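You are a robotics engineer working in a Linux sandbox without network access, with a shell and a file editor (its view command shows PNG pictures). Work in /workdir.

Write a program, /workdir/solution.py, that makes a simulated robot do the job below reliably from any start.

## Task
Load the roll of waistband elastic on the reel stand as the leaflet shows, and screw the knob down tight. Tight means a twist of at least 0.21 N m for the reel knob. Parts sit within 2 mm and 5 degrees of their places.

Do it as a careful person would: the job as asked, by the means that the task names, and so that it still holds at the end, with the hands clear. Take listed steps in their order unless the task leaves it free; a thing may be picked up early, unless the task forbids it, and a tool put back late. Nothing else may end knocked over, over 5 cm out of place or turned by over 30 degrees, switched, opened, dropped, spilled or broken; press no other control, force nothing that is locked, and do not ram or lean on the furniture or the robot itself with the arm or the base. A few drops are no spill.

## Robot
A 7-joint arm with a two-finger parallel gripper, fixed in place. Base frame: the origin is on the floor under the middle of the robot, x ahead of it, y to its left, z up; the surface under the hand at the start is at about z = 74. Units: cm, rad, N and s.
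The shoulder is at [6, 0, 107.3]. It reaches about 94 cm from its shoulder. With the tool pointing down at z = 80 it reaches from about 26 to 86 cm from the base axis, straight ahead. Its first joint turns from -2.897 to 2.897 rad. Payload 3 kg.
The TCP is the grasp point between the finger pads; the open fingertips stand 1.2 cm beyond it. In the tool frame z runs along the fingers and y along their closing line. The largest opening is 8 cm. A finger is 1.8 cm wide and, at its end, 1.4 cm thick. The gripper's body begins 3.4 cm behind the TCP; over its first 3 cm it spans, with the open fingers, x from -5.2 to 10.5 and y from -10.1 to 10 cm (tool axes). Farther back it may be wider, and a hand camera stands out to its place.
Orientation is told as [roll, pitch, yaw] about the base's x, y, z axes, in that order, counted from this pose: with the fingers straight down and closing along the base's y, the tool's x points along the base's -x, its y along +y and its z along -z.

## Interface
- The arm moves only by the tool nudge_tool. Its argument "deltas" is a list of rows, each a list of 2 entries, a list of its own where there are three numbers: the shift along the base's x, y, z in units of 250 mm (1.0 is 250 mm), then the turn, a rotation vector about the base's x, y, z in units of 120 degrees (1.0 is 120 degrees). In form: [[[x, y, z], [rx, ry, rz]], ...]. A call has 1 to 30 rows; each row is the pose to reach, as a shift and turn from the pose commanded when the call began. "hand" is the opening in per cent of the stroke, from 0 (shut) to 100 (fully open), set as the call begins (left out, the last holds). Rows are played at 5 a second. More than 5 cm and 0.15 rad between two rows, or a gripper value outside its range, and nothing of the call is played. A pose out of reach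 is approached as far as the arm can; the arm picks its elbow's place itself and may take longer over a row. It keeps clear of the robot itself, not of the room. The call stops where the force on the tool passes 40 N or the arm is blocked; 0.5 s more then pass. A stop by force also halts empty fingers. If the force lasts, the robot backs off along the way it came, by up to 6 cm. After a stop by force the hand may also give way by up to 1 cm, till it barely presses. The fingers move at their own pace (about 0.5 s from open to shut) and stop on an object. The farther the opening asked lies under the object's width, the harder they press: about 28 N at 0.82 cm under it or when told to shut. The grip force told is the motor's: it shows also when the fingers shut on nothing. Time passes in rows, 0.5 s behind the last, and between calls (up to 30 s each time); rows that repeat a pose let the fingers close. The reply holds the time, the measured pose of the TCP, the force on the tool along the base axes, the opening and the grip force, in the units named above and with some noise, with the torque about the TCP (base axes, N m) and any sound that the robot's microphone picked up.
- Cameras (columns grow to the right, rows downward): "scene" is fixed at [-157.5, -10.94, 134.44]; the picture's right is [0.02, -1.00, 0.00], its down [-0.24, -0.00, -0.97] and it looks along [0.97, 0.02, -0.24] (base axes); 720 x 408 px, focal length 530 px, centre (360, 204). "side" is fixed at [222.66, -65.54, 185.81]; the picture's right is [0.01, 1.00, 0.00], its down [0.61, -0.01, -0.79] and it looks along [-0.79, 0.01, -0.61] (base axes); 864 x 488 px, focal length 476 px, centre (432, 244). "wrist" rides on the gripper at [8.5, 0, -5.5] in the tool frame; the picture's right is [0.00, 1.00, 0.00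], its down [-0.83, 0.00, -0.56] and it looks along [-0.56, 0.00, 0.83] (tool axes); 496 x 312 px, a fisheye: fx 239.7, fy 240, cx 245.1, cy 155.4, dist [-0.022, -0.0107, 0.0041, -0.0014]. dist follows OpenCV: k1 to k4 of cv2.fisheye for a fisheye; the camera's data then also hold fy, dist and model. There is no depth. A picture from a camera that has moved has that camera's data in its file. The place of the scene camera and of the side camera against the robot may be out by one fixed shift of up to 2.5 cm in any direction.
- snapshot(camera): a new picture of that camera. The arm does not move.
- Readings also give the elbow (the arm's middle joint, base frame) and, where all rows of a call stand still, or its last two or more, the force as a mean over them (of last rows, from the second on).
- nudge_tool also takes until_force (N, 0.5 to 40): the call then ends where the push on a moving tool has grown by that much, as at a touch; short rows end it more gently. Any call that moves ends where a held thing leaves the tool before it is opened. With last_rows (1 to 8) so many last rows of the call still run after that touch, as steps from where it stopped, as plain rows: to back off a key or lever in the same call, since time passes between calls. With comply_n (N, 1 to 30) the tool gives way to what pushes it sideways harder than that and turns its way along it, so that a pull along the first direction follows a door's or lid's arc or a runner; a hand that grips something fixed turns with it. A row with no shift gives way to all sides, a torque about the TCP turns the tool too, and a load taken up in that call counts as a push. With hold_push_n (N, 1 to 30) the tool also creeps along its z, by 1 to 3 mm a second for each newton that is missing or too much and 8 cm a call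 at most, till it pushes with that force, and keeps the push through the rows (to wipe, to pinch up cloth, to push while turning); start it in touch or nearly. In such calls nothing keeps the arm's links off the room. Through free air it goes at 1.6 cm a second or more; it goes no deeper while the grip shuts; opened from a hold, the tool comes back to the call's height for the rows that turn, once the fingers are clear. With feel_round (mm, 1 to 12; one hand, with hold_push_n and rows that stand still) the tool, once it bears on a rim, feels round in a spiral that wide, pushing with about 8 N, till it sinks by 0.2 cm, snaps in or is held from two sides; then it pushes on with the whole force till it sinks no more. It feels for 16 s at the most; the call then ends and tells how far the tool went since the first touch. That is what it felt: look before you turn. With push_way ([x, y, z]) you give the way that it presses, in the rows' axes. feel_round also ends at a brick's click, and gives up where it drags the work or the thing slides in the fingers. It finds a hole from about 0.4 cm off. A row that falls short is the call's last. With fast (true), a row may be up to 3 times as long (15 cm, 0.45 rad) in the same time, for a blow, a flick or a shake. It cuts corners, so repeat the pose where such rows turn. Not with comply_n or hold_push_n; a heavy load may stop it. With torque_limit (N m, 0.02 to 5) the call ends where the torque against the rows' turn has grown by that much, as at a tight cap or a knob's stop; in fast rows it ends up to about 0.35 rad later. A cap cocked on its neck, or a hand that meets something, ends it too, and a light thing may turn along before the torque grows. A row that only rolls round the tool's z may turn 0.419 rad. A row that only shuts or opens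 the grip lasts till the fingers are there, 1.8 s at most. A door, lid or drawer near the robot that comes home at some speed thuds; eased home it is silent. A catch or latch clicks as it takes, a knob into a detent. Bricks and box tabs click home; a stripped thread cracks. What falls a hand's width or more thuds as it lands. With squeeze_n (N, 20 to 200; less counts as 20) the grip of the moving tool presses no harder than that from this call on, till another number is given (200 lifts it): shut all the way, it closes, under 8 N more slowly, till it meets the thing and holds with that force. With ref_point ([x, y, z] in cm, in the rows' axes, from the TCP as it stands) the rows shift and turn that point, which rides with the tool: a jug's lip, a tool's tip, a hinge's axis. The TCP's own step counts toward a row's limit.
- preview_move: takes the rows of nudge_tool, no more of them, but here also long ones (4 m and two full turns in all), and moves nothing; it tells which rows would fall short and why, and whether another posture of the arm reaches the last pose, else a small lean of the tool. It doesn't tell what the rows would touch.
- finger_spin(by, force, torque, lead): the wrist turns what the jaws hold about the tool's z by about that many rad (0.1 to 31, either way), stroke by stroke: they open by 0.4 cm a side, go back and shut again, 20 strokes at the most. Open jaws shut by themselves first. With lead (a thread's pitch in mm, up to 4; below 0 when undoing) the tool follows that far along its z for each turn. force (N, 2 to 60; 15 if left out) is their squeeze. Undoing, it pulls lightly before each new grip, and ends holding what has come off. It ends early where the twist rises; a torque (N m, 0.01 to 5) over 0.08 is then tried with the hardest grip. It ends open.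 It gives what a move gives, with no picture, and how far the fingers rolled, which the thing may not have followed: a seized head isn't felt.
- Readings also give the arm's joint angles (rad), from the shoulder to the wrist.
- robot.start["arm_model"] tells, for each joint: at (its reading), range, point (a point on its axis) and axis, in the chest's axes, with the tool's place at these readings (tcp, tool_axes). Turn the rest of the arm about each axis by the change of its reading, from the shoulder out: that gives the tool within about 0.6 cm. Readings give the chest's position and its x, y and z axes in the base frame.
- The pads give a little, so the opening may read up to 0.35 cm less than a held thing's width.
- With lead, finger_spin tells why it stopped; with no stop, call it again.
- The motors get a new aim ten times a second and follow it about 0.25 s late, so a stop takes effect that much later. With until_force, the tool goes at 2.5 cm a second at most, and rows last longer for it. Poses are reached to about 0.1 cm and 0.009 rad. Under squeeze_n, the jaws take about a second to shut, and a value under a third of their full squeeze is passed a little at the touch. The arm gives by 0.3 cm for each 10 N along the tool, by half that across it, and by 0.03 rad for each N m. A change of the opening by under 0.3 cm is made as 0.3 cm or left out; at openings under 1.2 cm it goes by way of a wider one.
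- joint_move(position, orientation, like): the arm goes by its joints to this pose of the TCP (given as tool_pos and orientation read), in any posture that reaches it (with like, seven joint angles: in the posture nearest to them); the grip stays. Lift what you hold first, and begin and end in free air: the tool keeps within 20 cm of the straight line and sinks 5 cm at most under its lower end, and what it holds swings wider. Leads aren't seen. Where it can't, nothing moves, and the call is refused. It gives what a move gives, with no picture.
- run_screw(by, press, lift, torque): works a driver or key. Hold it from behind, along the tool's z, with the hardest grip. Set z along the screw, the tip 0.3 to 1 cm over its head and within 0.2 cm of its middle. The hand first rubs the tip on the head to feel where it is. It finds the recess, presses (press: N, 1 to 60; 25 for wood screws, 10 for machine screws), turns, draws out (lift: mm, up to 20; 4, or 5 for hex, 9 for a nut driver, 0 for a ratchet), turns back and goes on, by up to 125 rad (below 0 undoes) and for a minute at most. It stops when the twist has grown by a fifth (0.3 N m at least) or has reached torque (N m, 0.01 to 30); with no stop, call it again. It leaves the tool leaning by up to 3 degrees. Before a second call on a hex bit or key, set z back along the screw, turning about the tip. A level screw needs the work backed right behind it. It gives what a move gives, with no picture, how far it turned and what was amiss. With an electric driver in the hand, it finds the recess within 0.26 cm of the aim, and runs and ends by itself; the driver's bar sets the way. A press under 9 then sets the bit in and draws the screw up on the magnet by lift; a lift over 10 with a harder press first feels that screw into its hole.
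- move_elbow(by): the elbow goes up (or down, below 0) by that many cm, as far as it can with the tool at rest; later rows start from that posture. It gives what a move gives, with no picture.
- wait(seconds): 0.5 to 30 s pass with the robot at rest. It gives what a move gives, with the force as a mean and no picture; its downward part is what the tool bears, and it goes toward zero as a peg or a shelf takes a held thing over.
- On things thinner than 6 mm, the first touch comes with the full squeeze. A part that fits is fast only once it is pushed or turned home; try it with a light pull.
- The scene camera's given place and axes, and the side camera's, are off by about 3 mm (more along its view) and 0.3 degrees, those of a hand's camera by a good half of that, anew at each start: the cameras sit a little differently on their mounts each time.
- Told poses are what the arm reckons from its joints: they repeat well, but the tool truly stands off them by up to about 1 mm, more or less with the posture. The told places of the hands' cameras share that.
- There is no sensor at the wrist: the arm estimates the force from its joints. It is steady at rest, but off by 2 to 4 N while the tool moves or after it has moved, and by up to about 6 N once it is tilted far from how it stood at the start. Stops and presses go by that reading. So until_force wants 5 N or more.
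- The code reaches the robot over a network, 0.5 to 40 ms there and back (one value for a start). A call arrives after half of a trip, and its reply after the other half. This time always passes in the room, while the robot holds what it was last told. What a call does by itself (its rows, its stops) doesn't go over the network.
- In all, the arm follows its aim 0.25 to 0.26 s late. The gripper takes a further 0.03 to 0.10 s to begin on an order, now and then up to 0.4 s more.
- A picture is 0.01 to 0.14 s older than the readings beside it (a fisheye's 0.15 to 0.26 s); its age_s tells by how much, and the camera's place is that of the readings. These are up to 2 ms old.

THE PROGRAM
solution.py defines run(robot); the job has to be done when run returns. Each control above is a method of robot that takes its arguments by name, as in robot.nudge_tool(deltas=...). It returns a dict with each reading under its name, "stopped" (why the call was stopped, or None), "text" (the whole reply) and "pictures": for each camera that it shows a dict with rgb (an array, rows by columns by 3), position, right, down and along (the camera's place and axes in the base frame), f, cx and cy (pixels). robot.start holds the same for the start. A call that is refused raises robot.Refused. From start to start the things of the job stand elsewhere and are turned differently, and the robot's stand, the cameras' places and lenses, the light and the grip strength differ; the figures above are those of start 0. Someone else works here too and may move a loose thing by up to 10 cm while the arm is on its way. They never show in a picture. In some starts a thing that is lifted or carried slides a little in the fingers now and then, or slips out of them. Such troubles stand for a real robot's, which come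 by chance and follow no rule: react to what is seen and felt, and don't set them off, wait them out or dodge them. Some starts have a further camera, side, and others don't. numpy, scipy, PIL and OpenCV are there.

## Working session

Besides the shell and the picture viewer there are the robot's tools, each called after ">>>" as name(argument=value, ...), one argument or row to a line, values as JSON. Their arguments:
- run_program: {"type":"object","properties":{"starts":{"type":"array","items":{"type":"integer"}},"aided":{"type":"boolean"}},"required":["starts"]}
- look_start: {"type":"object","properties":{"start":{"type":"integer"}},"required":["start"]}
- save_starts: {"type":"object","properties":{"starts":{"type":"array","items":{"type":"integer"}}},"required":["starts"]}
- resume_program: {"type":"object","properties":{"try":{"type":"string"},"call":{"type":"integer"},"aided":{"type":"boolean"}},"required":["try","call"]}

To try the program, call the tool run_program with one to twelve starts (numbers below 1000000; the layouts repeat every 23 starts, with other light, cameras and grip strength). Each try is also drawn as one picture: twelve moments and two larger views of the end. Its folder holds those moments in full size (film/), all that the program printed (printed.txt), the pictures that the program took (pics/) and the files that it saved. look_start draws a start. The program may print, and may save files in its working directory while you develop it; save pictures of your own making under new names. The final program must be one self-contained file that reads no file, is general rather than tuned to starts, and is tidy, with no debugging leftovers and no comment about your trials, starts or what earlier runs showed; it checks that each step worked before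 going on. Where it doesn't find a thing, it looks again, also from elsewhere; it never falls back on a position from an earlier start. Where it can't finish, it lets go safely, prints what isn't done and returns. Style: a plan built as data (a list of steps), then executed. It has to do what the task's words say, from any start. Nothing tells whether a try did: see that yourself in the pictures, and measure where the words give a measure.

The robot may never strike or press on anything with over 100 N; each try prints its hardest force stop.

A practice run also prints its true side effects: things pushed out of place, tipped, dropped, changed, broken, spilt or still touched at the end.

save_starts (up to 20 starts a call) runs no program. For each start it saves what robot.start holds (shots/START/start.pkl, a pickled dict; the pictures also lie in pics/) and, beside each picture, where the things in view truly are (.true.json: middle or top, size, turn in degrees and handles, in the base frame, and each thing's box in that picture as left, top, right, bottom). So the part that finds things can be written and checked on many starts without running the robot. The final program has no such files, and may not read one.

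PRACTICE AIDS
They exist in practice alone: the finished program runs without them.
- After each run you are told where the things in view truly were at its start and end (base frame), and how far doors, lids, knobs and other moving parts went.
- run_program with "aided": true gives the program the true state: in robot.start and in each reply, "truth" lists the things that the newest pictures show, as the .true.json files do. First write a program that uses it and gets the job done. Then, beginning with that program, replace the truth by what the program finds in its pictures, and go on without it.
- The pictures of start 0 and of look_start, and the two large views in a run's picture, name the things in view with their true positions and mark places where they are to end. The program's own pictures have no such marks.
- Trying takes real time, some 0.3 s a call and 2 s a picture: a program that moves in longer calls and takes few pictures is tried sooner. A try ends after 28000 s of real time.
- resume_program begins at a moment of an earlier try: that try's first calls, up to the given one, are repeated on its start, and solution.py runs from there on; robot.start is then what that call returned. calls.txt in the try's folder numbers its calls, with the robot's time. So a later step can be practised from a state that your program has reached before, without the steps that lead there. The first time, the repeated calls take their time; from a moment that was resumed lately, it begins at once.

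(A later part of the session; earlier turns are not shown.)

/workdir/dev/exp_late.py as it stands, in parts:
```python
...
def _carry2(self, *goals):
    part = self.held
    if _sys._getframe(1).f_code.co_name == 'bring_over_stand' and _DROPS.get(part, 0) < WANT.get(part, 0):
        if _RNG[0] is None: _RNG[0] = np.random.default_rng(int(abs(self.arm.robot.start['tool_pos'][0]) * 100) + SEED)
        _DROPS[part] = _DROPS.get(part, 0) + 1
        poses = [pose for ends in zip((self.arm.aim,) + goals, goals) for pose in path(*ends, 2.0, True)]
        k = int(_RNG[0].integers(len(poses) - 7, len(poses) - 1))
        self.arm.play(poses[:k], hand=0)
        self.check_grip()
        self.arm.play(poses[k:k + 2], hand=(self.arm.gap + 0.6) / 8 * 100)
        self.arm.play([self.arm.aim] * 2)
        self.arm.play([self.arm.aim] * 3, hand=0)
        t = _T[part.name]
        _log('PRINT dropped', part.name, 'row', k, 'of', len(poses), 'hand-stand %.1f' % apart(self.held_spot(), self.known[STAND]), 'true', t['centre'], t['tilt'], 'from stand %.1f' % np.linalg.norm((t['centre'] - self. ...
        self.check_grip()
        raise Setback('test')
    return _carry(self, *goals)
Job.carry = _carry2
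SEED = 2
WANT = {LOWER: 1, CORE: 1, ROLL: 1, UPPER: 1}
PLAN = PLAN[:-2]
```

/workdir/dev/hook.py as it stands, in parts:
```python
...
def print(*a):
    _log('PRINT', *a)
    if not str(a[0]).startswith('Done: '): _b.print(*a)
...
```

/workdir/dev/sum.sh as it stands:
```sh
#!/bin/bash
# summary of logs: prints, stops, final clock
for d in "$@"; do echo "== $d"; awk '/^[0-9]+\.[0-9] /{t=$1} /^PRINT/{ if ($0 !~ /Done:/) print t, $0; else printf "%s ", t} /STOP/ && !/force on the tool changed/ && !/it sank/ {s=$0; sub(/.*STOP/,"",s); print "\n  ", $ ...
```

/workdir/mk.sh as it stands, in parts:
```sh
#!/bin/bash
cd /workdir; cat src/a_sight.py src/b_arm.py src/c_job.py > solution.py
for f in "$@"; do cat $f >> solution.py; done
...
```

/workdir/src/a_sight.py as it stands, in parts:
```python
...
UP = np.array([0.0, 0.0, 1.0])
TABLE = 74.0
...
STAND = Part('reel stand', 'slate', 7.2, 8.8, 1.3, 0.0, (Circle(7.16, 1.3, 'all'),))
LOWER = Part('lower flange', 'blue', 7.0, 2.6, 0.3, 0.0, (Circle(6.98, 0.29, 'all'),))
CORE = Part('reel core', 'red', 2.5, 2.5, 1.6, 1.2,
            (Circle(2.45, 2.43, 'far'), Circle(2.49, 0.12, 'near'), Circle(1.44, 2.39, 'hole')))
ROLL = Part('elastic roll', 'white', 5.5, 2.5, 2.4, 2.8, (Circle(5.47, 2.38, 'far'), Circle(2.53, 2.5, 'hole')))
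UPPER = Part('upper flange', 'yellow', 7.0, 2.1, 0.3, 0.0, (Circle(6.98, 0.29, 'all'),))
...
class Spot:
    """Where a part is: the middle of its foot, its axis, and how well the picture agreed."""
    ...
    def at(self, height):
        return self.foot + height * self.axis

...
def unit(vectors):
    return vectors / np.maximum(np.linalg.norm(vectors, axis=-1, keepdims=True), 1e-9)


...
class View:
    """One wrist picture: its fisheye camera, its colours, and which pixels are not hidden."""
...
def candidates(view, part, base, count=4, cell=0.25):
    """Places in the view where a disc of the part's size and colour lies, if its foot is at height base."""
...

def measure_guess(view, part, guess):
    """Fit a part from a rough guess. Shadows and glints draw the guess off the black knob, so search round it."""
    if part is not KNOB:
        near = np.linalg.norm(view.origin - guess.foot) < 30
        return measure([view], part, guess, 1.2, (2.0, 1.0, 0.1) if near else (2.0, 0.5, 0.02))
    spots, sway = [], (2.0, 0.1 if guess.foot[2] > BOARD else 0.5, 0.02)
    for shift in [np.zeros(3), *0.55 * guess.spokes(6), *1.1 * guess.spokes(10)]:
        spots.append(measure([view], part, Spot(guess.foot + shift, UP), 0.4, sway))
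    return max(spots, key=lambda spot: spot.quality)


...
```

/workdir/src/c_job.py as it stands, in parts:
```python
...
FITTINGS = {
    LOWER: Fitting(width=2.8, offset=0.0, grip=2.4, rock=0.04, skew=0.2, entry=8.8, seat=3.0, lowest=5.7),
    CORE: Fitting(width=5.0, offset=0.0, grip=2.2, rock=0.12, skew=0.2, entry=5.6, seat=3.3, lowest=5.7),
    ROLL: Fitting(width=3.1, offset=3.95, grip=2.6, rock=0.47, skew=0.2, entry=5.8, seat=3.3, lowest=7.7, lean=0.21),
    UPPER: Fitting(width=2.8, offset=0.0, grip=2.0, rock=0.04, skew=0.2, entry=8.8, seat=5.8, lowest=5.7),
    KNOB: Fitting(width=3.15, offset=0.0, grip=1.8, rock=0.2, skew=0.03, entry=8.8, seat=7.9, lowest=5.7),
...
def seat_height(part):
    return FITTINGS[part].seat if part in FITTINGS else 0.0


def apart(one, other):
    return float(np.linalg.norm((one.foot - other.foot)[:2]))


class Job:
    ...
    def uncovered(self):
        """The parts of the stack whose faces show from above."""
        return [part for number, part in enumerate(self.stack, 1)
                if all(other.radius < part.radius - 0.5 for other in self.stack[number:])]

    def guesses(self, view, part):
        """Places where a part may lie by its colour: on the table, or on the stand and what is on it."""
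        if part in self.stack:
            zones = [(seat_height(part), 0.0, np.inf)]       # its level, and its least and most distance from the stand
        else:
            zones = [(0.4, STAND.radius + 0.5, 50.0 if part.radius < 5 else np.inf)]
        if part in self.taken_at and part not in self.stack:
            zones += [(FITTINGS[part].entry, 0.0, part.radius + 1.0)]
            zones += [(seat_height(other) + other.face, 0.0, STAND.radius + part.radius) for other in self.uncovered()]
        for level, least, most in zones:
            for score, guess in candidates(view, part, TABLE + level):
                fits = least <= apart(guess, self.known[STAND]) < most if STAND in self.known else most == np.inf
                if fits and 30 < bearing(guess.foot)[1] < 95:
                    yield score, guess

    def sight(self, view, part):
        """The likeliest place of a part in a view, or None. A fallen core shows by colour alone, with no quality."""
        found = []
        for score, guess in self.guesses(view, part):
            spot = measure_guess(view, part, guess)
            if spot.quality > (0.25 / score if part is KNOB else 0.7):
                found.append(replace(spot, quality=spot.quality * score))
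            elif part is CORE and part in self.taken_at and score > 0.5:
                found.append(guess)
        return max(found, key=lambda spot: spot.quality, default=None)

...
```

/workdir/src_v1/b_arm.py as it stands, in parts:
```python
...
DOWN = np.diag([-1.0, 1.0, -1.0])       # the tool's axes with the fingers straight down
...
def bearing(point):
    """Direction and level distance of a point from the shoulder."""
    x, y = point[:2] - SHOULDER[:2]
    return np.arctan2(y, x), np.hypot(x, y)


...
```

View /tmp/s.png

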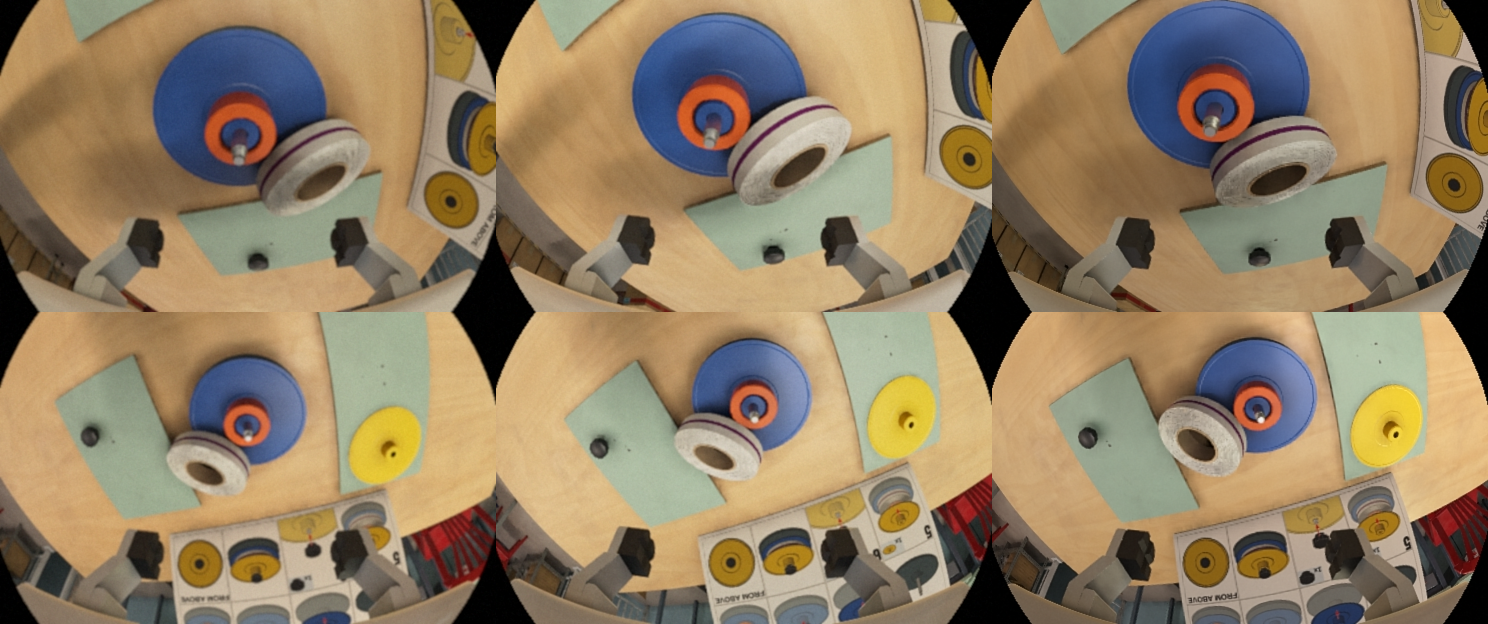

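```bash
cd /workdir && cat > dev/leanev.py <<'EOF'
import sys, pickle, time, numpy as np
exec(''.join(open('src/%s.py' % n).read() for n in ('a_sight', 'b_arm', 'c_job')))
np.set_printoptions(precision=2, suppress=True)
def load(f):
    d = pickle.load(open(f, 'rb')); st = d['state']; pic = dict(d['pic'])
    pic['position'] = pic['position'] + d['err'] @ np.array([pic['right'], pic['down'], pic['along']])
    return View(pic, np.array(st['tool_pos'], float), Rotation.from_euler('xyz', st['orientation']).as_matrix() @ DOWN, st['finger_gap']), {t['name']: t for t in d['truth'] or []}
if __name__ == '__main__':
  for f in ('1/snap_030', '2/snap_035', '7/snap_033', '1/snap_031', '2/snap_036', '7/snap_034', '1/snap_032', '2/snap_037', '7/snap_035'):
    v, T = load('runs/056_start%s.pkl' % f); part = ROLL
    stand = np.r_[T['reel stand']['centre'][:2], TABLE]; t = T[part.name]
    print(f, t['centre'], t['tilt'])
    for score, g in candidates(v, part, TABLE + 0.4):
        if np.linalg.norm((g.foot - stand)[:2]) > 14: continue
        for tilt in (0.25, 0.45, 0.65):
            ray = g.at(part.face) - v.origin
            face = v.origin + ray * (TABLE + 0.4 + part.radius * np.sin(tilt) + part.face * np.cos(tilt) - v.origin[2]) / ray[2]
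            axis = np.cos(tilt) * UP + np.sin(tilt) * unit((face - stand) * [1, 1, 0])
            s = Spot(face - part.face * axis, axis); out = 'guess err %s' % (s.at(1.25) - t['centre'])
            for k in range(2):
                s = measure_guess(v, part, s)
                out += ' | q %.2f err %s tilt %.0f' % (s.quality, s.at(1.25) - t['centre'], np.degrees(np.arccos(s.axis[2])))
            print('   score %.2f tilt %.2f' % (score, tilt), out)
EOF
python3 dev/leanev.py
```

```text
1/snap_030 [31.2, 75.1, 77.5] 25
   score 0.60 tilt 0.25 guess err [-0.52 -0.13 -0.53] | q 0.91 err [ 0.09 -0.   -0.19] tilt 25 | q 0.90 err [ 0.06 -0.01 -0.16] tilt 25
   score 0.60 tilt 0.45 guess err [-1.44 -0.44  0.42] | q 0.90 err [ 0.02 -0.02 -0.12] tilt 25 | q 0.90 err [ 0.06 -0.01 -0.16] tilt 25
   score 0.60 tilt 0.65 guess err [-2.18 -0.72  1.22] | q 0.90 err [-0.08 -0.03 -0.02] tilt 25 | q 0.90 err [ 0.05 -0.01 -0.16] tilt 25
2/snap_035 [67.8, -31.5, 78.0] 33
   score 0.59 tilt 0.25 guess err [-0.29  0.3  -1.03] | q 0.53 err [-0.48  1.11 -0.09] tilt 21 | q 0.56 err [-0.16  1.97  1.01] tilt 24
   score 0.59 tilt 0.45 guess err [-0.37  1.12 -0.08] | q 0.52 err [-0.55  2.28  1.62] tilt 25 | q 0.53 err [-0.51  3.65  2.74] tilt 22
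   score 0.59 tilt 0.65 guess err [-0.47  1.77  0.72] | q 0.97 err [-0.02  0.   -0.09] tilt 32 | q 0.97 err [-0.02 -0.01 -0.11] tilt 32
7/snap_033 [35.5, 67.0, 77.6] 27
   score 0.61 tilt 0.25 guess err [-0.5   0.03 -0.63] | q 0.97 err [ 0.05 -0.01 -0.07] tilt 27 | q 0.96 err [ 0.02 -0.   -0.04] tilt 27
   score 0.61 tilt 0.45 guess err [-1.39  0.02  0.32] | q 0.96 err [ 0.02 -0.   -0.03] tilt 27 | q 0.96 err [ 0.02 -0.   -0.04] tilt 27
   score 0.61 tilt 0.65 guess err [-2.12 -0.01  1.12] | q 0.97 err [-0.01 -0.    0.  ] tilt 27 | q 0.96 err [ 0.02 -0.   -0.04] tilt 27
1/snap_031 [31.2, 75.1, 77.5] 25
   score 0.71 tilt 0.25 guess err [-0.42 -0.29 -0.53] | q 0.46 err [-0.28 -0.31 -0.42] tilt 15 | q 0.53 err [-0.13 -0.18 -0.24] tilt 15
   score 0.71 tilt 0.45 guess err [-0.91 -0.94  0.42] | q 1.00 err [-0.07 -0.15  0.08] tilt 26 | q 1.00 err [-0.04 -0.11  0.01] tilt 25
   score 0.71 tilt 0.65 guess err [-1.33 -1.46  1.22] | q 0.39 err [-0.8  -1.17  1.09] tilt 37 | q 0.45 err [ 0.05 -0.67  0.79] tilt 37
2/snap_036 [67.8, -31.5, 78.0] 33
   score 0.67 tilt 0.25 guess err [-0.15  0.36 -1.03] | q 0.49 err [-0.46  0.42 -1.02] tilt 15 | q 0.49 err [-0.14  0.75 -0.78] tilt 15
   score 0.67 tilt 0.45 guess err [-0.67  0.86 -0.08] | q 0.98 err [-0.06  0.01 -0.11] tilt 32 | q 0.97 err [-0.06  0.01 -0.11] tilt 32
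   score 0.67 tilt 0.65 guess err [-1.09  1.28  0.72] | q 0.97 err [-0.09  0.03 -0.06] tilt 32 | q 0.98 err [-0.06  0.02 -0.1 ] tilt 32
7/snap_034 [35.5, 67.0, 77.6] 27
   score 0.75 tilt 0.25 guess err [-0.32  0.   -0.63] | q 0.52 err [-0.02  0.13 -0.49] tilt 15 | q 0.55 err [-0.08  0.07 -0.37] tilt 15
   score 0.75 tilt 0.45 guess err [-0.83 -0.42  0.32] | q 0.99 err [-0.04 -0.07  0.04] tilt 28 | q 0.99 err [-0.04 -0.06  0.03] tilt 28
   score 0.75 tilt 0.65 guess err [-1.26 -0.75  1.12] | q 0.99 err [-0.06 -0.09  0.07] tilt 28 | q 0.99 err [-0.04 -0.07  0.03] tilt 28
1/snap_032 [31.2, 75.1, 77.5] 25
   score 0.64 tilt 0.25 guess err [-0.49 -0.78 -0.53] | q 0.60 err [-0.17 -0.15 -0.53] tilt 15 | q 0.61 err [-0.14 -0.1  -0.57] tilt 16
   score 0.64 tilt 0.45 guess err [-1.01 -1.66  0.42] | q 0.97 err [-0.15 -0.42  0.09] tilt 26 | q 0.98 err [-0.04 -0.14 -0.19] tilt 25
   score 0.64 tilt 0.65 guess err [-1.45 -2.34  1.22] | q 0.50 err [-0.27 -1.39  1.2 ] tilt 37 | q 0.51 err [ 0.15 -1.81  1.14] tilt 36
2/snap_037 [67.8, -31.5, 78.0] 33
   score 0.67 tilt 0.25 guess err [-0.23  0.53 -1.03] | q 0.40 err [-0.48  0.37 -1.03] tilt 15 | q 0.53 err [-0.07  0.14 -0.89] tilt 15
   score 0.67 tilt 0.45 guess err [-0.86  1.06 -0.08] | q 0.80 err [-0.2   0.18 -0.21] tilt 27 | q 0.97 err [-0.01 -0.04 -0.42] tilt 30
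   score 0.67 tilt 0.65 guess err [-1.36  1.51  0.72] | q 0.95 err [-0.71  0.28  0.65] tilt 34 | q 0.97 err [-0.55  0.2   0.4 ] tilt 33
7/snap_035 [35.5, 67.0, 77.6] 27
   score 0.64 tilt 0.25 guess err [-0.52 -0.16 -0.63] | q 0.59 err [-0.13  0.14 -0.64] tilt 15 | q 0.57 err [-0.01  0.14 -0.73] tilt 15
   score 0.64 tilt 0.45 guess err [-1.1  -0.81  0.32] | q 0.99 err [-0.08 -0.27  0.  ] tilt 27 | q 0.99 err [-0.03 -0.2  -0.09] tilt 27
   score 0.64 tilt 0.65 guess err [-1.58 -1.3   1.12] | q 0.73 err [-0.13 -1.52  1.11] tilt 36 | q 0.77 err [-0.12 -1.46  1.07] tilt 36
```

```bash
cd /workdir && python3 - <<'EOF'
p='src/a_sight.py'; s=open(p).read()
s=s.replace('''def measure_guess(view, part, guess):''','''def leaning(view, part, guess, prop, tilt):
    """Where a disc that shows at the guess would be, had it one edge on the table and leant on the prop."""
    ray = guess.at(part.face) - view.origin
    height = TABLE + 0.4 + part.radius * np.sin(tilt) + part.face * np.cos(tilt)
    face = view.origin + ray * (height - view.origin[2]) / ray[2]
    axis = np.cos(tilt) * UP + np.sin(tilt) * unit((face - prop.foot) * [1, 1, 0])
    return Spot(face - part.face * axis, axis)


def measure_guess(view, part, guess):''')
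open(p,'w').write(s)
p='src/c_job.py'; s=open(p).read()
old=s[s.index('    def guesses('):s.index('    def sight(')]
new='''    def guesses(self, view, part):
        """Places where a part may lie by its colour: on the table, or on the stand and what is on it, or against it."""
        if part in self.stack:
            zones = [(seat_height(part), 0.0, np.inf)]       # its level, and its least and most distance from the stand
        else:
            zones = [(0.4, STAND.radius + 0.5, 50.0 if part.radius < 5 else np.inf)]
        dropped = part in self.taken_at and part not in self.stack
        if dropped:
            zones += [(FITTINGS[part].entry, 0.0, part.radius + 1.0)]
            zones += [(seat_height(other) + other.face, 0.0, STAND.radius + part.radius) for other in self.uncovered()]
        for level, least, most in zones:
            for score, guess in candidates(view, part, TABLE + level):
                fits = least <= apart(guess, self.known[STAND]) < most if STAND in self.known else most == np.inf
                if fits and 30 < bearing(guess.foot)[1] < 95:
                    yield score, guess
        if dropped and part.radius > 5:
            for (score, guess), tilt in product(candidates(view, part, TABLE + 2.5), (0.25, 0.45, 0.65)):
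                if apart(guess, self.known[STAND]) < STAND.radius + part.radius:
                    yield score, leaning(view, part, guess, self.known[STAND], tilt)

'''
s=s.replace(old,new)
open(p,'w').write(s)
p='dev/exp_late.py'; s=open(p).read()
s=s[:s.index('SEED = 2')]+'''SEED = 3
WANT = {}
_run2 = run
def run(robot):
    if robot.start.get('truth'):
        WANT.update({LOWER: 1, CORE: 1, ROLL: 2, UPPER: 2}); del PLAN[-2:]
    _run2(robot)
'''
s=s.replace("integers(len(poses) - 7, len(poses) - 1)","integers(max(len(poses) - 6, 1), len(poses) - 1)")
open(p,'w').write(s)
EOF
./mk.sh dev/hook.py dev/exp_late.py
```

```text
(no output)
```

>>> run_program(
  starts=[1,2,7,9,11,12,13,14],
  aided=true,
)

```text
start 1: the program ran to its end; ended at 268 s after 152 calls; force stops 0; side effects: none; picture: runs/057_start1/film.png
truly, at the start (base frame, cm): reel stand middle [24.4, 69.8, 78.4], turned 0.0 degrees; lower flange middle [-2.5, 60.8, 76.1], turned 42.0 degrees; reel core middle [39.3, 67.0, 76.0], turned 121.0 degrees; elastic roll middle [41.2, 80.5, 76.0], turned 25.0 degrees; upper flange middle [4.5, 80.5, 75.8], turned 0.0 degrees; reel knob middle [47.6, 65.9, 75.8], turned -177.0 degrees
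truly, at the end (base frame, cm): reel stand middle [24.4, 69.8, 78.4], turned 0.0 degrees; lower flange middle [24.4, 69.8, 78.3], turned 32.0 degrees; reel core middle [24.4, 69.7, 78.5], turned 124.0 degrees; elastic roll middle [25.1, 70.8, 80.6], turned 32.0 degrees; upper flange middle [4.5, 80.5, 75.8], turned 0.0 degrees; reel knob middle [47.6, 65.9, 75.8], turned -176.0 degrees; flange board middle [4.5, 72.5, 74.4], turned 0.0 degrees
Trying again: the lower flange is not in the jaws.
Trying again: the reel core is not in the jaws.
Trying again: the reel core is not in the jaws.
Trying again: the elastic roll is not in the jaws.
Trying again: the elastic roll is not in the jaws.
Stopped: the lower flange was not found. Not done: put the roll over the core; centre the roll; put the upper flange on.

start 2: the program ran to its end; ended at 324 s after 207 calls; force stops 0; side effects: none; picture: runs/057_start2/film.png
truly, at the start (base frame, cm): reel stand middle [63.9, -25.1, 78.4], turned -94.0 degrees; lower flange middle [59.5, -4.5, 76.1], turned -90.0 degrees; reel core middle [58.5, -41.0, 76.0], turned -90.0 degrees; elastic roll middle [73.0, -54.1, 75.9], turned 166.0 degrees; upper flange middle [75.5, -4.5, 75.8], turned -90.0 degrees; reel knob middle [60.4, -48.5, 75.8], turned 8.0 degrees
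truly, at the end (base frame, cm): reel stand middle [63.9, -25.1, 78.4], turned -94.0 degrees; lower flange middle [63.9, -25.2, 78.3], turned -102.0 degrees; reel core middle [63.9, -25.2, 78.5], turned 138.0 degrees; elastic roll middle [64.0, -25.2, 78.5], turned 173.0 degrees; upper flange middle [63.9, -25.2, 80.8], turned -119.0 degrees; reel knob middle [60.4, -48.7, 75.8], turned 8.0 degrees; elastic board middle [66.1, -44.9, 74.4], turned -91.0 degrees; flange board middle [67.5, -4.3, 74.4], turned -90.0 degrees; leaflet middle [94.5, -24.5, 87.3], turned -90.0 degrees
Trying again: the lower flange is not in the jaws.
Trying again: the reel core is not in the jaws.
Trying again: the elastic roll is not in the jaws.
Trying again: the elastic roll is not in the jaws.
Trying again: the upper flange is not in the jaws.
Trying again: the upper flange is not in the jaws.

start 7: the program ran to its end; ended at 279 s after 190 calls; force stops 0; side effects: none; picture: runs/057_start7/film.png
truly, at the start (base frame, cm): reel stand middle [27.8, 64.9, 78.4], turned 1.0 degrees; lower flange middle [9.1, 56.7, 76.1], turned 172.0 degrees; reel core middle [43.5, 60.6, 76.0], turned -71.0 degrees; elastic roll middle [57.2, 71.9, 76.0], turned 171.0 degrees; upper flange middle [9.5, 75.5, 75.8], turned 0.0 degrees; reel knob middle [51.8, 60.9, 75.8], turned 63.0 degrees
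truly, at the end (base frame, cm): reel stand middle [27.8, 64.9, 78.4], turned 1.0 degrees; lower flange middle [27.8, 64.9, 78.3], turned 149.0 degrees; reel core middle [27.7, 64.9, 78.5], turned -61.0 degrees; elastic roll middle [27.8, 64.9, 78.5], turned -178.0 degrees; upper flange middle [27.8, 64.9, 80.8], turned -16.0 degrees; reel knob middle [51.9, 60.9, 75.8], turned 63.0 degrees; flange board middle [9.5, 67.5, 74.4], turned 0.0 degrees; elastic board middle [49.8, 66.5, 74.4], turned -4.0 degrees; leaflet middle [29.5, 94.5, 87.3], turned 0.0 degrees
Trying again: the lower flange is not in the jaws.
Trying again: the reel core is not in the jaws.
Trying again: the elastic roll is not in the jaws.
Trying again: the elastic roll is not in the jaws.
Trying again: the upper flange is not in the jaws.
Trying again: the upper flange is not in the jaws.

start 9: the program ran to its end; ended at 249 s after 165 calls; force stops 0; side effects: none; picture: runs/057_start9/film.png
truly, at the start (base frame, cm): reel stand middle [24.0, 61.3, 78.4], turned -168.0 degrees; lower flange middle [-2.2, 56.2, 76.1], turned 68.0 degrees; reel core middle [40.8, 60.4, 76.0], turned -4.0 degrees; elastic roll middle [53.1, 73.3, 76.0], turned -6.0 degrees; upper flange middle [4.5, 75.5, 75.8], turned 0.0 degrees; reel knob middle [40.7, 68.1, 75.8], turned -10.0 degrees; flange board middle [4.5, 67.5, 74.4], turned 0.0 degrees
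truly, at the end (base frame, cm): reel stand middle [24.0, 61.3, 78.4], turned -168.0 degrees; lower flange middle [24.0, 61.3, 78.3], turned 47.0 degrees; reel core middle [24.0, 61.2, 78.5], turned 1.0 degrees; elastic roll middle [24.0, 61.2, 78.5], turned 10.0 degrees; upper flange middle [24.0, 61.3, 80.8], turned -2.0 degrees; reel knob middle [47.4, 66.5, 76.1], turned 150.0 degrees; flange board middle [4.5, 67.5, 74.4], turned 0.0 degrees; elastic board middle [44.9, 67.7, 74.4], turned -4.0 degrees; leaflet middle [24.5, 94.5, 87.3], turned 0.0 degrees
Trying again: the lower flange is not in the jaws.
Trying again: the reel core is not in the jaws.
Trying again: the elastic roll is not in the jaws.
Trying again: the elastic roll is not in the jaws.
Trying again: the upper flange is not in the jaws.
Trying again: the upper flange is not in the jaws.

start 11: the program ran to its end; ended at 335 s after 215 calls; force stops 0; side effects: none; picture: runs/057_start11/film.png
truly, at the start (base frame, cm): reel stand middle [64.1, -35.9, 78.4], turned -92.0 degrees; lower flange middle [51.5, -7.1, 76.1], turned -151.0 degrees; reel core middle [53.5, -51.0, 76.0], turned -90.0 degrees; elastic roll middle [72.5, -58.0, 76.0], turned -85.0 degrees; upper flange middle [70.5, -12.8, 75.8], turned -90.0 degrees; reel knob middle [53.6, -57.5, 75.8], turned 78.0 degrees; flange board middle [62.5, -12.8, 74.4], turned -90.0 degrees
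truly, at the end (base frame, cm): reel stand middle [64.1, -35.9, 78.4], turned -92.0 degrees; lower flange middle [64.1, -35.9, 78.3], turned -174.0 degrees; reel core middle [64.1, -35.9, 78.5], turned 7.0 degrees; elastic roll middle [64.1, -35.9, 78.5], turned -87.0 degrees; upper flange middle [64.1, -35.9, 80.8], turned -106.0 degrees; reel knob middle [53.6, -57.5, 75.8], turned 78.0 degrees; elastic board middle [61.0, -54.5, 74.4], turned -90.0 degrees; leaflet middle [89.5, -34.5, 87.3], turned -90.0 degrees; flange board middle [62.5, -12.8, 74.4], turned -90.0 degrees; pink gift box lid middle [48.0, -31.5, 58.3], turned to -0.0 degrees (shut 90.0, open 0.0); layette board middle [48.0, -53.5, 58.6], turned -90.0 degrees; pink gift box middle [48.0, -13.8, 58.3], turned 180.0 degrees; pink gift box right lid wing middle [35.7, -31.7, 58.3], turned to 0.0 degrees (shut 90.0, open 0.0)
truly, parts that move: pink gift box right side turns from 90 (shut) to 0 (open) degrees: 0 at the start, 0 to 0 on the way, 0 at the end; pink gift box lid turns from 90 (shut) to 0 (open) degrees: -0 at the start, -0 to -0 on the way, -0 at the end; pink gift box right lid wing turns from 90 (shut) to 0 (open) degrees: 0 at the start, 0 to 0 on the way, 0 at the end
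Trying again: the lower flange is not in the jaws.
Trying again: the reel core is not in the jaws.
Trying again: the elastic roll is not in the jaws.
Trying again: the elastic roll is not in the jaws.
Trying again: the elastic roll is not in the jaws.
Trying again: the upper flange is not in the jaws.
Trying again: the upper flange is not in the jaws.

start 12: the program ran to its end; ended at 271 s after 184 calls; force stops 0; side effects: none; picture: runs/057_start12/film.png
truly, at the start (base frame, cm): reel stand middle [62.5, -28.5, 78.4], turned -83.0 degrees; lower flange middle [53.1, -1.4, 76.1], turned -80.0 degrees; reel core middle [53.2, -43.1, 76.0], turned 79.0 degrees; elastic roll middle [68.4, -57.3, 76.0], turned 97.0 degrees; upper flange middle [70.5, -9.5, 75.8], turned -90.0 degrees; reel knob middle [56.7, -53.3, 75.8], turned -54.0 degrees; flange board middle [62.5, -9.5, 74.4], turned -90.0 degrees
truly, at the end (base frame, cm): reel stand middle [62.5, -28.5, 78.4], turned -83.0 degrees; lower flange middle [62.4, -28.6, 78.3], turned -110.0 degrees; reel core middle [62.4, -28.6, 78.5], turned 92.0 degrees; elastic roll middle [62.4, -28.5, 78.5], turned 111.0 degrees; upper flange middle [62.4, -28.6, 80.8], turned -105.0 degrees; reel knob middle [56.7, -53.5, 75.8], turned -55.0 degrees; flange board middle [62.5, -9.5, 74.4], turned -90.0 degrees; elastic board middle [61.1, -49.8, 74.4], turned -91.0 degrees; leaflet middle [89.5, -29.5, 87.3], turned -90.0 degrees
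Trying again: the lower flange is not in the jaws.
Trying again: the reel core is no longer where it was.
Trying again: the reel core is not in the jaws.
Trying again: the elastic roll is not in the jaws.
Trying again: the elastic roll is not in the jaws.
Trying again: the upper flange is not in the jaws.
Trying again: the upper flange is not in the jaws.

start 13: the program ran to its end; ended at 250 s after 172 calls; force stops 0; side effects: none; picture: runs/057_start13/film.png
truly, at the start (base frame, cm): reel stand middle [64.8, -40.4, 78.4], turned -168.0 degrees; lower flange middle [54.5, -19.5, 76.1], turned -90.0 degrees; reel core middle [53.8, -55.6, 76.0], turned -90.0 degrees; elastic roll middle [70.4, -61.1, 76.0], turned -58.0 degrees; upper flange middle [70.5, -19.5, 75.8], turned -90.0 degrees; reel knob middle [55.3, -63.7, 75.8], turned -53.0 degrees; flange board middle [62.5, -19.5, 74.4], turned -90.0 degrees
truly, at the end (base frame, cm): reel stand middle [64.8, -40.4, 78.4], turned -168.0 degrees; lower flange middle [64.8, -40.4, 78.3], turned -99.0 degrees; reel core middle [64.7, -40.5, 78.5], turned -89.0 degrees; elastic roll middle [64.7, -40.6, 78.5], turned -44.0 degrees; upper flange middle [64.7, -40.4, 80.8], turned -109.0 degrees; reel knob middle [55.3, -63.7, 75.8], turned -53.0 degrees; elastic board middle [61.3, -59.2, 74.4], turned -90.0 degrees; leaflet middle [89.5, -39.5, 87.3], turned -90.0 degrees; flange board middle [62.5, -19.5, 74.4], turned -90.0 degrees; pink gift box lid middle [48.0, -36.5, 58.3], turned to -0.0 degrees (shut 90.0, open 0.0); layette board middle [48.0, -58.5, 58.6], turned -90.0 degrees; pink gift box middle [48.0, -18.8, 58.3], turned -180.0 degrees
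truly, parts that move: pink gift box lid turns from 90 (shut) to 0 (open) degrees: -0 at the start, -0 to -0 on the way, -0 at the end; pink gift box right side turns from 90 (shut) to 0 (open) degrees: 0 at the start, 0 to 0 on the way, 0 at the end
Trying again: the lower flange is not in the jaws.
Trying again: the lower flange is not in the jaws.
Trying again: the reel core is not in the jaws.
Trying again: the elastic roll is not in the jaws.
Trying again: the elastic roll is not in the jaws.
Trying again: the upper flange is not in the jaws.
Trying again: the upper flange is not in the jaws.

start 14: the program ran to its end; ended at 317 s after 199 calls; force stops 0; side effects: none; picture: runs/057_start14/film.png
truly, at the start (base frame, cm): reel stand middle [62.6, -39.1, 78.4], turned -102.0 degrees; lower flange middle [50.8, -20.7, 76.1], turned -171.0 degrees; reel core middle [53.5, -56.0, 76.0], turned -90.0 degrees; elastic roll middle [71.4, -56.1, 76.0], turned 82.0 degrees; upper flange middle [70.5, -19.5, 75.8], turned -90.0 degrees; reel knob middle [53.5, -64.0, 75.8], turned -90.0 degrees
truly, at the end (base frame, cm): reel stand middle [66.9, -42.9, 78.4], turned -102.0 degrees; lower flange middle [66.9, -42.9, 78.3], turned -175.0 degrees; reel core middle [66.9, -42.9, 78.5], turned 130.0 degrees; elastic roll middle [66.9, -42.9, 78.5], turned 88.0 degrees; upper flange middle [66.9, -42.9, 80.8], turned -116.0 degrees; reel knob middle [53.5, -64.0, 75.8], turned -90.0 degrees; elastic board middle [61.0, -59.5, 74.4], turned -90.0 degrees; leaflet middle [89.5, -39.5, 87.3], turned -90.0 degrees; flange board middle [62.5, -19.3, 74.4], turned -89.0 degrees
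Trying again: the lower flange is not in the jaws.
Trying again: the reel core is not in the jaws.
Trying again: the elastic roll is not in the jaws.
Trying again: the elastic roll is not in the jaws.
Trying again: the upper flange is not in the jaws.
Trying again: the upper flange is not in the jaws.
```

```bash
cd /workdir; dev/sum.sh runs/057_start* | grep -v "Trying again" | grep -E "==|dropped|STOP|Stopped" | sed 's/^[0-9. ]*PRINT//' | cut -c1-170; echo; awk '/PRINT dropped elastic/{f++} f>=2' runs/057_start1/log.txt | cut -c1-230 | head -70; grep -n "TRUE reel knob" runs/057_start9/log.txt
```

```text
== runs/057_start1
 dropped lower flange row 18 of 22 hand-stand 2.1 true [15.5, 67.6, 76.8] 5 from stand 9.1 gap 0.0
 dropped reel core row 11 of 14 hand-stand 0.8 true [30.5, 69.0, 78.3] 3 from stand 6.2 gap 0.0
   124.4 carry<_carry2<bring_over_stand STOP  stopped in row 5: the held thing left the tool; the commanded pose is
 dropped elastic roll row 11 of 17 hand-stand 7.0 true [34.0, 76.4, 77.2] 13 from stand 11.8 gap 0.0
 dropped elastic roll row 10 of 12 hand-stand 0.0 true [25.0, 70.4, 80.6] 23 from stand 1.0 gap 0.0
 Stopped: the lower flange was not found. Not done: put the roll over the core; centre the roll; put the upper flange on.
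== runs/057_start11
 dropped lower flange row 19 of 24 hand-stand 4.2 true [60.7, -27.1, 76.7] 6 from stand 9.5 gap 0.0
 dropped reel core row 10 of 16 hand-stand 8.3 true [55.9, -23.2, 76.5] 90 from stand 15.2 gap 0.0
 dropped elastic roll row 13 of 19 hand-stand 7.1 true [68.7, -47.2, 77.2] 12 from stand 12.2 gap 0.0
 dropped elastic roll row 7 of 12 hand-stand 4.7 true [68.0, -44.9, 77.5] 16 from stand 9.8 gap 0.0
   226.6 carry<_carry2<bring_over_stand STOP  stopped in row 4: the held thing left the tool; the commanded pose is
 dropped upper flange row 14 of 19 hand-stand 5.1 true [67.6, -25.3, 78.5] 24 from stand 11.2 gap 0.0
 dropped upper flange row 5 of 11 hand-stand 8.0 true [67.6, -25.2, 78.5] 23 from stand 11.3 gap 0.0
== runs/057_start12
 dropped lower flange row 19 of 22 hand-stand 0.6 true [61.0, -22.5, 79.4] 41 from stand 6.3 gap 0.0
 dropped reel core row 11 of 17 hand-stand 8.3 true [56.5, -36.9, 75.2] 0 from stand 10.3 gap 0.0
 dropped elastic roll row 17 of 22 hand-stand 4.4 true [64.7, -37.7, 77.6] 17 from stand 9.4 gap 0.0
 dropped elastic roll row 8 of 11 hand-stand 0.7 true [65.1, -36.3, 77.6] 26 from stand 8.1 gap 0.0
 dropped upper flange row 11 of 17 hand-stand 7.8 true [67.9, -16.3, 77.1] 11 from stand 13.4 gap 0.0
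 dropped upper flange row 7 of 12 hand-stand 5.2 true [67.5, -18.0, 78.4] 23 from stand 11.7 gap 0.0
== runs/057_start13
   38.8 _carry2<bring_over_stand<mount STOP  stopped in row 9: the held thing left the tool; the commanded pose is
   50.5 carry<_carry2<bring_over_stand STOP  stopped in row 6: the held thing left the tool; the commanded pose is
   87.5 _carry2<bring_over_stand<mount STOP  stopped in row 5: the held thing left the tool; the commanded pose is
 dropped elastic roll row 16 of 18 hand-stand 0.0 true [65.2, -41.5, 80.6] 22 from stand 1.3 gap 0.0
 dropped elastic roll row 5 of 9 hand-stand 0.2 true [64.8, -41.8, 80.6] 23 from stand 1.5 gap 0.0
 dropped upper flange row 14 of 19 hand-stand 4.2 true [68.2, -30.2, 78.6] 24 from stand 10.7 gap 0.0
 dropped upper flange row 5 of 11 hand-stand 7.8 true [68.1, -30.6, 78.6] 25 from stand 10.3 gap 0.0
== runs/057_start14
 dropped lower flange row 14 of 20 hand-stand 7.9 true [59.7, -32.4, 76.6] 4 from stand 12.6 gap 0.0
 dropped reel core row 12 of 16 hand-stand 2.9 true [60.6, -49.3, 76.6] 48 from stand 9.1 gap 0.0
 dropped elastic roll row 8 of 12 hand-stand 2.7 true [70.1, -51.0, 77.7] 18 from stand 8.9 gap 0.0
 dropped elastic roll row 6 of 10 hand-stand 2.9 true [70.0, -50.4, 77.8] 20 from stand 8.3 gap 0.0
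 dropped upper flange row 18 of 20 hand-stand 0.1 true [68.9, -31.7, 78.5] 23 from stand 11.3 gap 0.0
 dropped upper flange row 10 of 12 hand-stand 0.0 true [69.1, -33.5, 78.5] 32 from stand 9.5 gap 0.0
== runs/057_start2
 dropped lower flange row 14 of 18 hand-stand 2.1 true [63.0, -16.0, 76.7] 5 from stand 9.1 gap 0.0
 dropped reel core row 13 of 15 hand-stand 0.0 true [62.9, -31.2, 79.6] 95 from stand 6.2 gap 0.0
 dropped elastic roll row 20 of 23 hand-stand 0.6 true [67.5, -31.6, 78.0] 33 from stand 7.5 gap 0.0
 dropped elastic roll row 10 of 14 hand-stand 1.0 true [68.6, -31.6, 77.7] 28 from stand 8.0 gap 0.0
 dropped upper flange row 17 of 20 hand-stand 0.5 true [70.6, -18.7, 78.6] 33 from stand 9.2 gap 0.0
 dropped upper flange row 11 of 14 hand-stand 0.4 true [71.8, -17.1, 78.4] 23 from stand 11.2 gap 0.0
== runs/057_start7
 dropped lower flange row 14 of 18 hand-stand 2.1 true [18.4, 60.9, 76.7] 5 from stand 10.1 gap 0.0
 dropped reel core row 10 of 15 hand-stand 5.6 true [36.9, 61.6, 75.2] 0 from stand 9.8 gap 0.0
   142.2 _carry2<bring_over_stand<mount STOP  stopped in row 10: the held thing left the tool; the commanded pose i
 dropped elastic roll row 12 of 18 hand-stand 7.0 true [39.2, 68.3, 77.2] 12 from stand 12.1 gap 0.0
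   235.0 _carry2<bring_over_stand<mount STOP  stopped in row 4: the held thing left the tool; the commanded pose is
 dropped upper flange row 14 of 18 hand-stand 1.9 true [19.1, 70.4, 78.7] 25 from stand 10.3 gap 0.0
== runs/057_start9
   41.7 _carry2<bring_over_stand<mount STOP  stopped in row 9: the held thing left the tool; the commanded pose is
   82.8 _carry2<bring_over_stand<mount STOP  stopped in row 5: the held thing left the tool; the commanded pose is
 dropped elastic roll row 17 of 22 hand-stand 5.5 true [34.1, 65.8, 77.3] 14 from stand 11.2 gap 0.0
 dropped elastic roll row 9 of 11 hand-stand 0.1 true [31.3, 65.7, 77.5] 26 from stand 8.6 gap 0.0
 dropped upper flange row 18 of 20 hand-stand 0.0 true [19.3, 71.4, 78.1] 27 from stand 11.2 gap 0.0
 dropped upper flange row 7 of 13 hand-stand 6.5 true [19.0, 73.3, 76.9] 15 from stand 13.0 gap 0.0

PRINT dropped elastic roll row 10 of 12 hand-stand 0.0 true [25.0, 70.4, 80.6] 23 from stand 1.0 gap 0.0
PRINT Trying again: the elastic roll is not in the jaws.
207.1 open_to<free_hand<carry_out 1 {'hand': 6.25} [25.2, 66.06, 86.99] [0.182, -0.1, 0.258] F [0.8, -0.4, 0.7] Mz 0.15 gap 0.41  
209.4 travel<go_over<close_look 9 {'hand': 100} [24.24, 69.88, 88.86] [0.0, -0.005, -0.257] F [0.0, -1.3, -0.1] Mz 0.24 gap 7.96  
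snap 39 look<look<close_look
   fit elastic roll measure_guess 1 [24.57 70.11 79.43] tilt [15.63 16.26] q 0.94 moved [ 0.35 -0.17 -0.37] err [-0.09  0.06 -0.02]
   fit elastic roll measure_guess 1 [24.47 70.21 78.6 ] tilt [9.44 9.76] q 0.50 moved [-0.94  0.13  1.3 ] err [-0.33  0.03 -0.78]
   fit elastic roll measure_guess 1 [24.57 70.11 79.43] tilt [15.62 16.25] q 0.94 moved [-0.14 -0.14  0.53] err [-0.09  0.06 -0.03]
   fit elastic roll measure_guess 1 [26.85 70.75 75.7 ] tilt [12.22  7.  ] q 0.54 moved [ 1.13  0.49 -0.06] err [ 2.11  0.5  -3.69]
   fit elastic roll measure_guess 1 [25.6  70.46 77.55] tilt [15.25 10.46] q 0.53 moved [0.82 0.37 0.76] err [ 0.93  0.29 -1.86]
   fit elastic roll measure_guess 1 [24.8  69.61 77.26] tilt [30.01 17.47] q 0.32 moved [ 0.71 -0.14 -0.47] err [ 0.45 -0.4  -2.35]
217.3 travel<go_over<press_home 30 {'hand': 100} [24.24, 69.88, 83.84] [-0.002, 0.004, 2.375] F [1.6, -0.3, 0.5] Mz 0.12 gap 7.96  
      TRUE elastic roll [25.1, 70.6, 80.6] tilt 23 yaw 31.0 [76.8, 84.4] 
218.0 travel<go_over<press_home 1 {'hand': 100} [24.24, 69.87, 83.82] [-0.002, 0.004, 2.375] F [1.6, -0.3, 0.6] Mz 0.11 gap 7.96  
220.6 creep<press_home<mount 11 {'until_force': 12} [24.18, 69.99, 81.9] [-0.016, 0.002, 2.374] F [-0.4, -1.2, 0.6] Mz 0.15 gap 7.96 STOP stopped in row 11: the force on the tool changed by as much as was asked; the commanded pose
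      TRUE lower flange [24.4, 69.8, 78.4] tilt 2 yaw 32.0 [76.7, 80.0] 
      TRUE reel core [24.5, 69.9, 78.6] tilt 2 yaw 124.0 [77.2, 80.0] 
      TRUE elastic roll [25.3, 71.0, 80.6] tilt 25 yaw 32.0 [76.4, 84.7] 
227.2 travel<go_over<is_home 30 {'hand': 100} [24.24, 69.84, 88.75] [0.006, 0.004, -0.253] F [0.0, 0.1, -0.5] Mz 0.07 gap 7.96  
      TRUE lower flange [24.4, 69.8, 78.3] tilt 0 yaw 32.0 [77.0, 79.6] 
      TRUE reel core [24.4, 69.7, 78.5] tilt 0 yaw 124.0 [77.3, 79.8] 
      TRUE elastic roll [25.1, 70.8, 80.6] tilt 23 yaw 32.0 [76.7, 84.5] 
228.1 travel<go_over<is_home 2 {'hand': 100} [24.24, 69.85, 88.76] [0.007, 0.003, -0.253] F [0.3, -0.1, -0.6] Mz 0.07 gap 7.96  
snap 40 look<look<is_home
   fit elastic roll is_home 1 [24.05 69.72 77.59] tilt [-0.9  -1.25] q 0.38 moved [-0.18 -0.12  0.31] err [-1.07 -1.1  -1.76]
232.5 travel<go_over<close_look 19 {'hand': 100} [24.29, 69.87, 88.81] [0.002, 0.002, 1.316] F [-1.2, -0.8, 1.2] Mz 0.17 gap 7.96  
snap 41 look<look<close_look
   fit lower flange measure_guess 1 [24.31 69.77 76.93] tilt [-0.54 -1.39] q 0.56 moved [ 0.12  0.32 -0.07] err [-0.1  -0.06 -0.07]
   fit lower flange measure_guess 1 [21.56 61.5  77.35] tilt [ 0.16 -0.34] q 0.16 moved [-0.63 -0.2   0.35] err [-2.84 -8.31  0.35]
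234.4 travel<go_over<find 6 {'hand': 100} [23.7, 67.79, 97.96] [0.002, 0.002, 1.316] F [0.9, -0.7, -0.9] Mz 0.09 gap 7.96  
snap 42 look<look<find
   fit lower flange measure_guess 1 [24.34 69.69 76.78] tilt [ 0.29 -0.2 ] q 0.59 moved [ 0.1   0.33 -0.22] err [-0.05 -0.11 -0.22]
   fit lower flange measure_guess 1 [21.16 61.   77.6 ] tilt [0.56 0.29] q 0.12 moved [-1.08 -0.61  0.6 ] err [-3.22 -8.79  0.6 ]
237.5 travel<go_over<find 11 {'hand': 100} [18.42, 47.43, 111.99] [0.002, 0.002, 1.314] F [0.4, -0.9, 0.4] Mz 0.22 gap 7.96  
snap 43 look<look<find
   fit lower flange measure_guess 1 [24.32 69.6  76.69] tilt [-0.2   0.13] q 0.61 moved [ 0.4   1.08 -0.31] err [-0.08 -0.19 -0.31]
240.4 travel<go_over<find 10 {'hand': 100} [37.79, 37.31, 111.99] [0.005, 0.003, 0.865] F [0.1, 1.2, -0.3] Mz 0.16 gap 7.96  
snap 44 look<look<find
   fit lower flange measure_guess 1 [24.36 69.34 76.95] tilt [0.32 0.11] q 0.61 moved [ 0.12  1.44 -0.05] err [-0.03 -0.45 -0.05]
244.5 travel<go_over<find 17 {'hand': 100} [-3.47, 48.07, 112.0] [0.005, 0.0, 1.766] F [1.8, -0.7, -0.1] Mz 0.12 gap 7.96  
snap 45 look<look<find
   fit lower flange measure_guess 1 [24.38 69.7  76.7 ] tilt [0.25 0.18] q 0.58 moved [ 1.18  1.27 -0.3 ] err [-0.01 -0.1  -0.3 ]
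247.3 travel<go_over<find 10 {'hand': 100} [-0.37, 67.75, 103.97] [0.005, 0.0, 1.667] F [0.2, -0.5, -0.5] Mz 0.08 gap 7.96  
snap 46 look<look<find
   fit lower flange measure_guess 1 [24.38 69.77 76.81] tilt [ 0.12 -0.23] q 0.59 moved [ 0.93  0.54 -0.19] err [-0.02 -0.03 -0.19]
250.0 travel<go_over<find 10 {'hand': 100} [23.21, 65.84, 103.99] [0.003, -0.004, 1.32] F [-1.5, -2.2, -1.5] Mz 0.09 gap 7.96  
snap 47 look<look<find
   fit lower flange measure_guess 1 [24.34 69.67 76.66] tilt [0.07 0.03] q 0.58 moved [ 0.14  0.48 -0.34] err [-0.05 -0.13 -0.34]
252.7 travel<go_over<find 10 {'hand': 100} [44.76, 55.87, 104.0] [0.005, 0.001, 0.969] F [0.9, 0.9, -0.6] Mz 0.19 gap 7.96  
snap 48 look<look<find
   fit lower flange measure_guess 1 [24.33 69.59 76.89] tilt [ 0.12 -0.09] q 0.56 moved [-0.5   1.12 -0.11] err [-0.06 -0.21 -0.11]
255.9 travel<go_over<find 12 {'hand': 100} [30.41, 31.77, 103.96] [0.005, 0.002, 0.918] F [0.6, -0.3, -0.1] Mz 0.21 gap 7.96  
snap 49 look<look<find
   fit lower flange measure_guess 1 [24.38 69.06 77.14] tilt [-0.19  0.04] q 0.75 moved [0.26 1.57 0.14] err [-0.02 -0.74  0.14]
260.0 travel<go_over<close_look 17 {'hand': 100} [24.43, 69.05, 88.75] [0.005, 0.002, 1.309] F [0.9, -2.2, 0.1] Mz 0.22 gap 7.96  
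snap 50 look<look<close_look
   fit lower flange measure_guess 1 [24.33 69.74 76.91] tilt [ 0.16 -0.83] q 0.57 moved [ 0.16  0.49 -0.09] err [-0.07 -0.08 -0.09]
   fit lower flange measure_guess 1 [21.54 60.35 77.31] tilt [0.41 0.45] q 0.14 moved [-0.62 -1.15  0.31] err [-2.85 -9.44  0.31]
264.4 travel<go_over<find 18 {'hand': 100} [0.25, 39.63, 103.96] [0.004, 0.005, 1.712] F [1.2, 1.7, 0.0] Mz 0.27 gap 7.96  
snap 51 look<look<find
   fit lower flange measure_guess 1 [23.53 68.34 77.04] tilt [-0.21  0.1 ] q 0.31 moved [0.32 0.78 0.04] err [-0.87 -1.46  0.04]
PRINT Stopped: the lower flange was not found. Not done: put the roll over the core; centre the roll; put the upper flange on.
265.4 open_to<free_hand<give_up 1 {'hand': 100.0} [0.25, 39.64, 103.96] [0.004, 0.005, 1.712] F [1.2, 1.6, 0.1] Mz 0.26 gap 7.96  
266.5 give_up<<module><_run_code 3 {} [0.25, 39.64, 103.96] [0.004, 0.005, 1.712] F [1.1, 1.7, -0.3] Mz 0.26 gap 7.96  
267.6 retire<give_up<<module> 3 {} [0.25, 39.64, 103.96] [0.004, 0.005, 1.712] F [1.2, 1.9, 0.0] Mz 0.27 gap 7.96  
camera error [-0.07 -0.01  0.09]
6:      TRUE reel knob [40.7, 68.1, 75.8] tilt 0 yaw -10.0 [74.8, 76.9] 
324:      TRUE reel knob [48.0, 67.1, 76.1] tilt 47 yaw 117.0 [73.9, 78.4] 
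326:      TRUE reel knob [47.4, 66.5, 76.1] tilt 47 yaw 150.0 [73.9, 78.4] 
```

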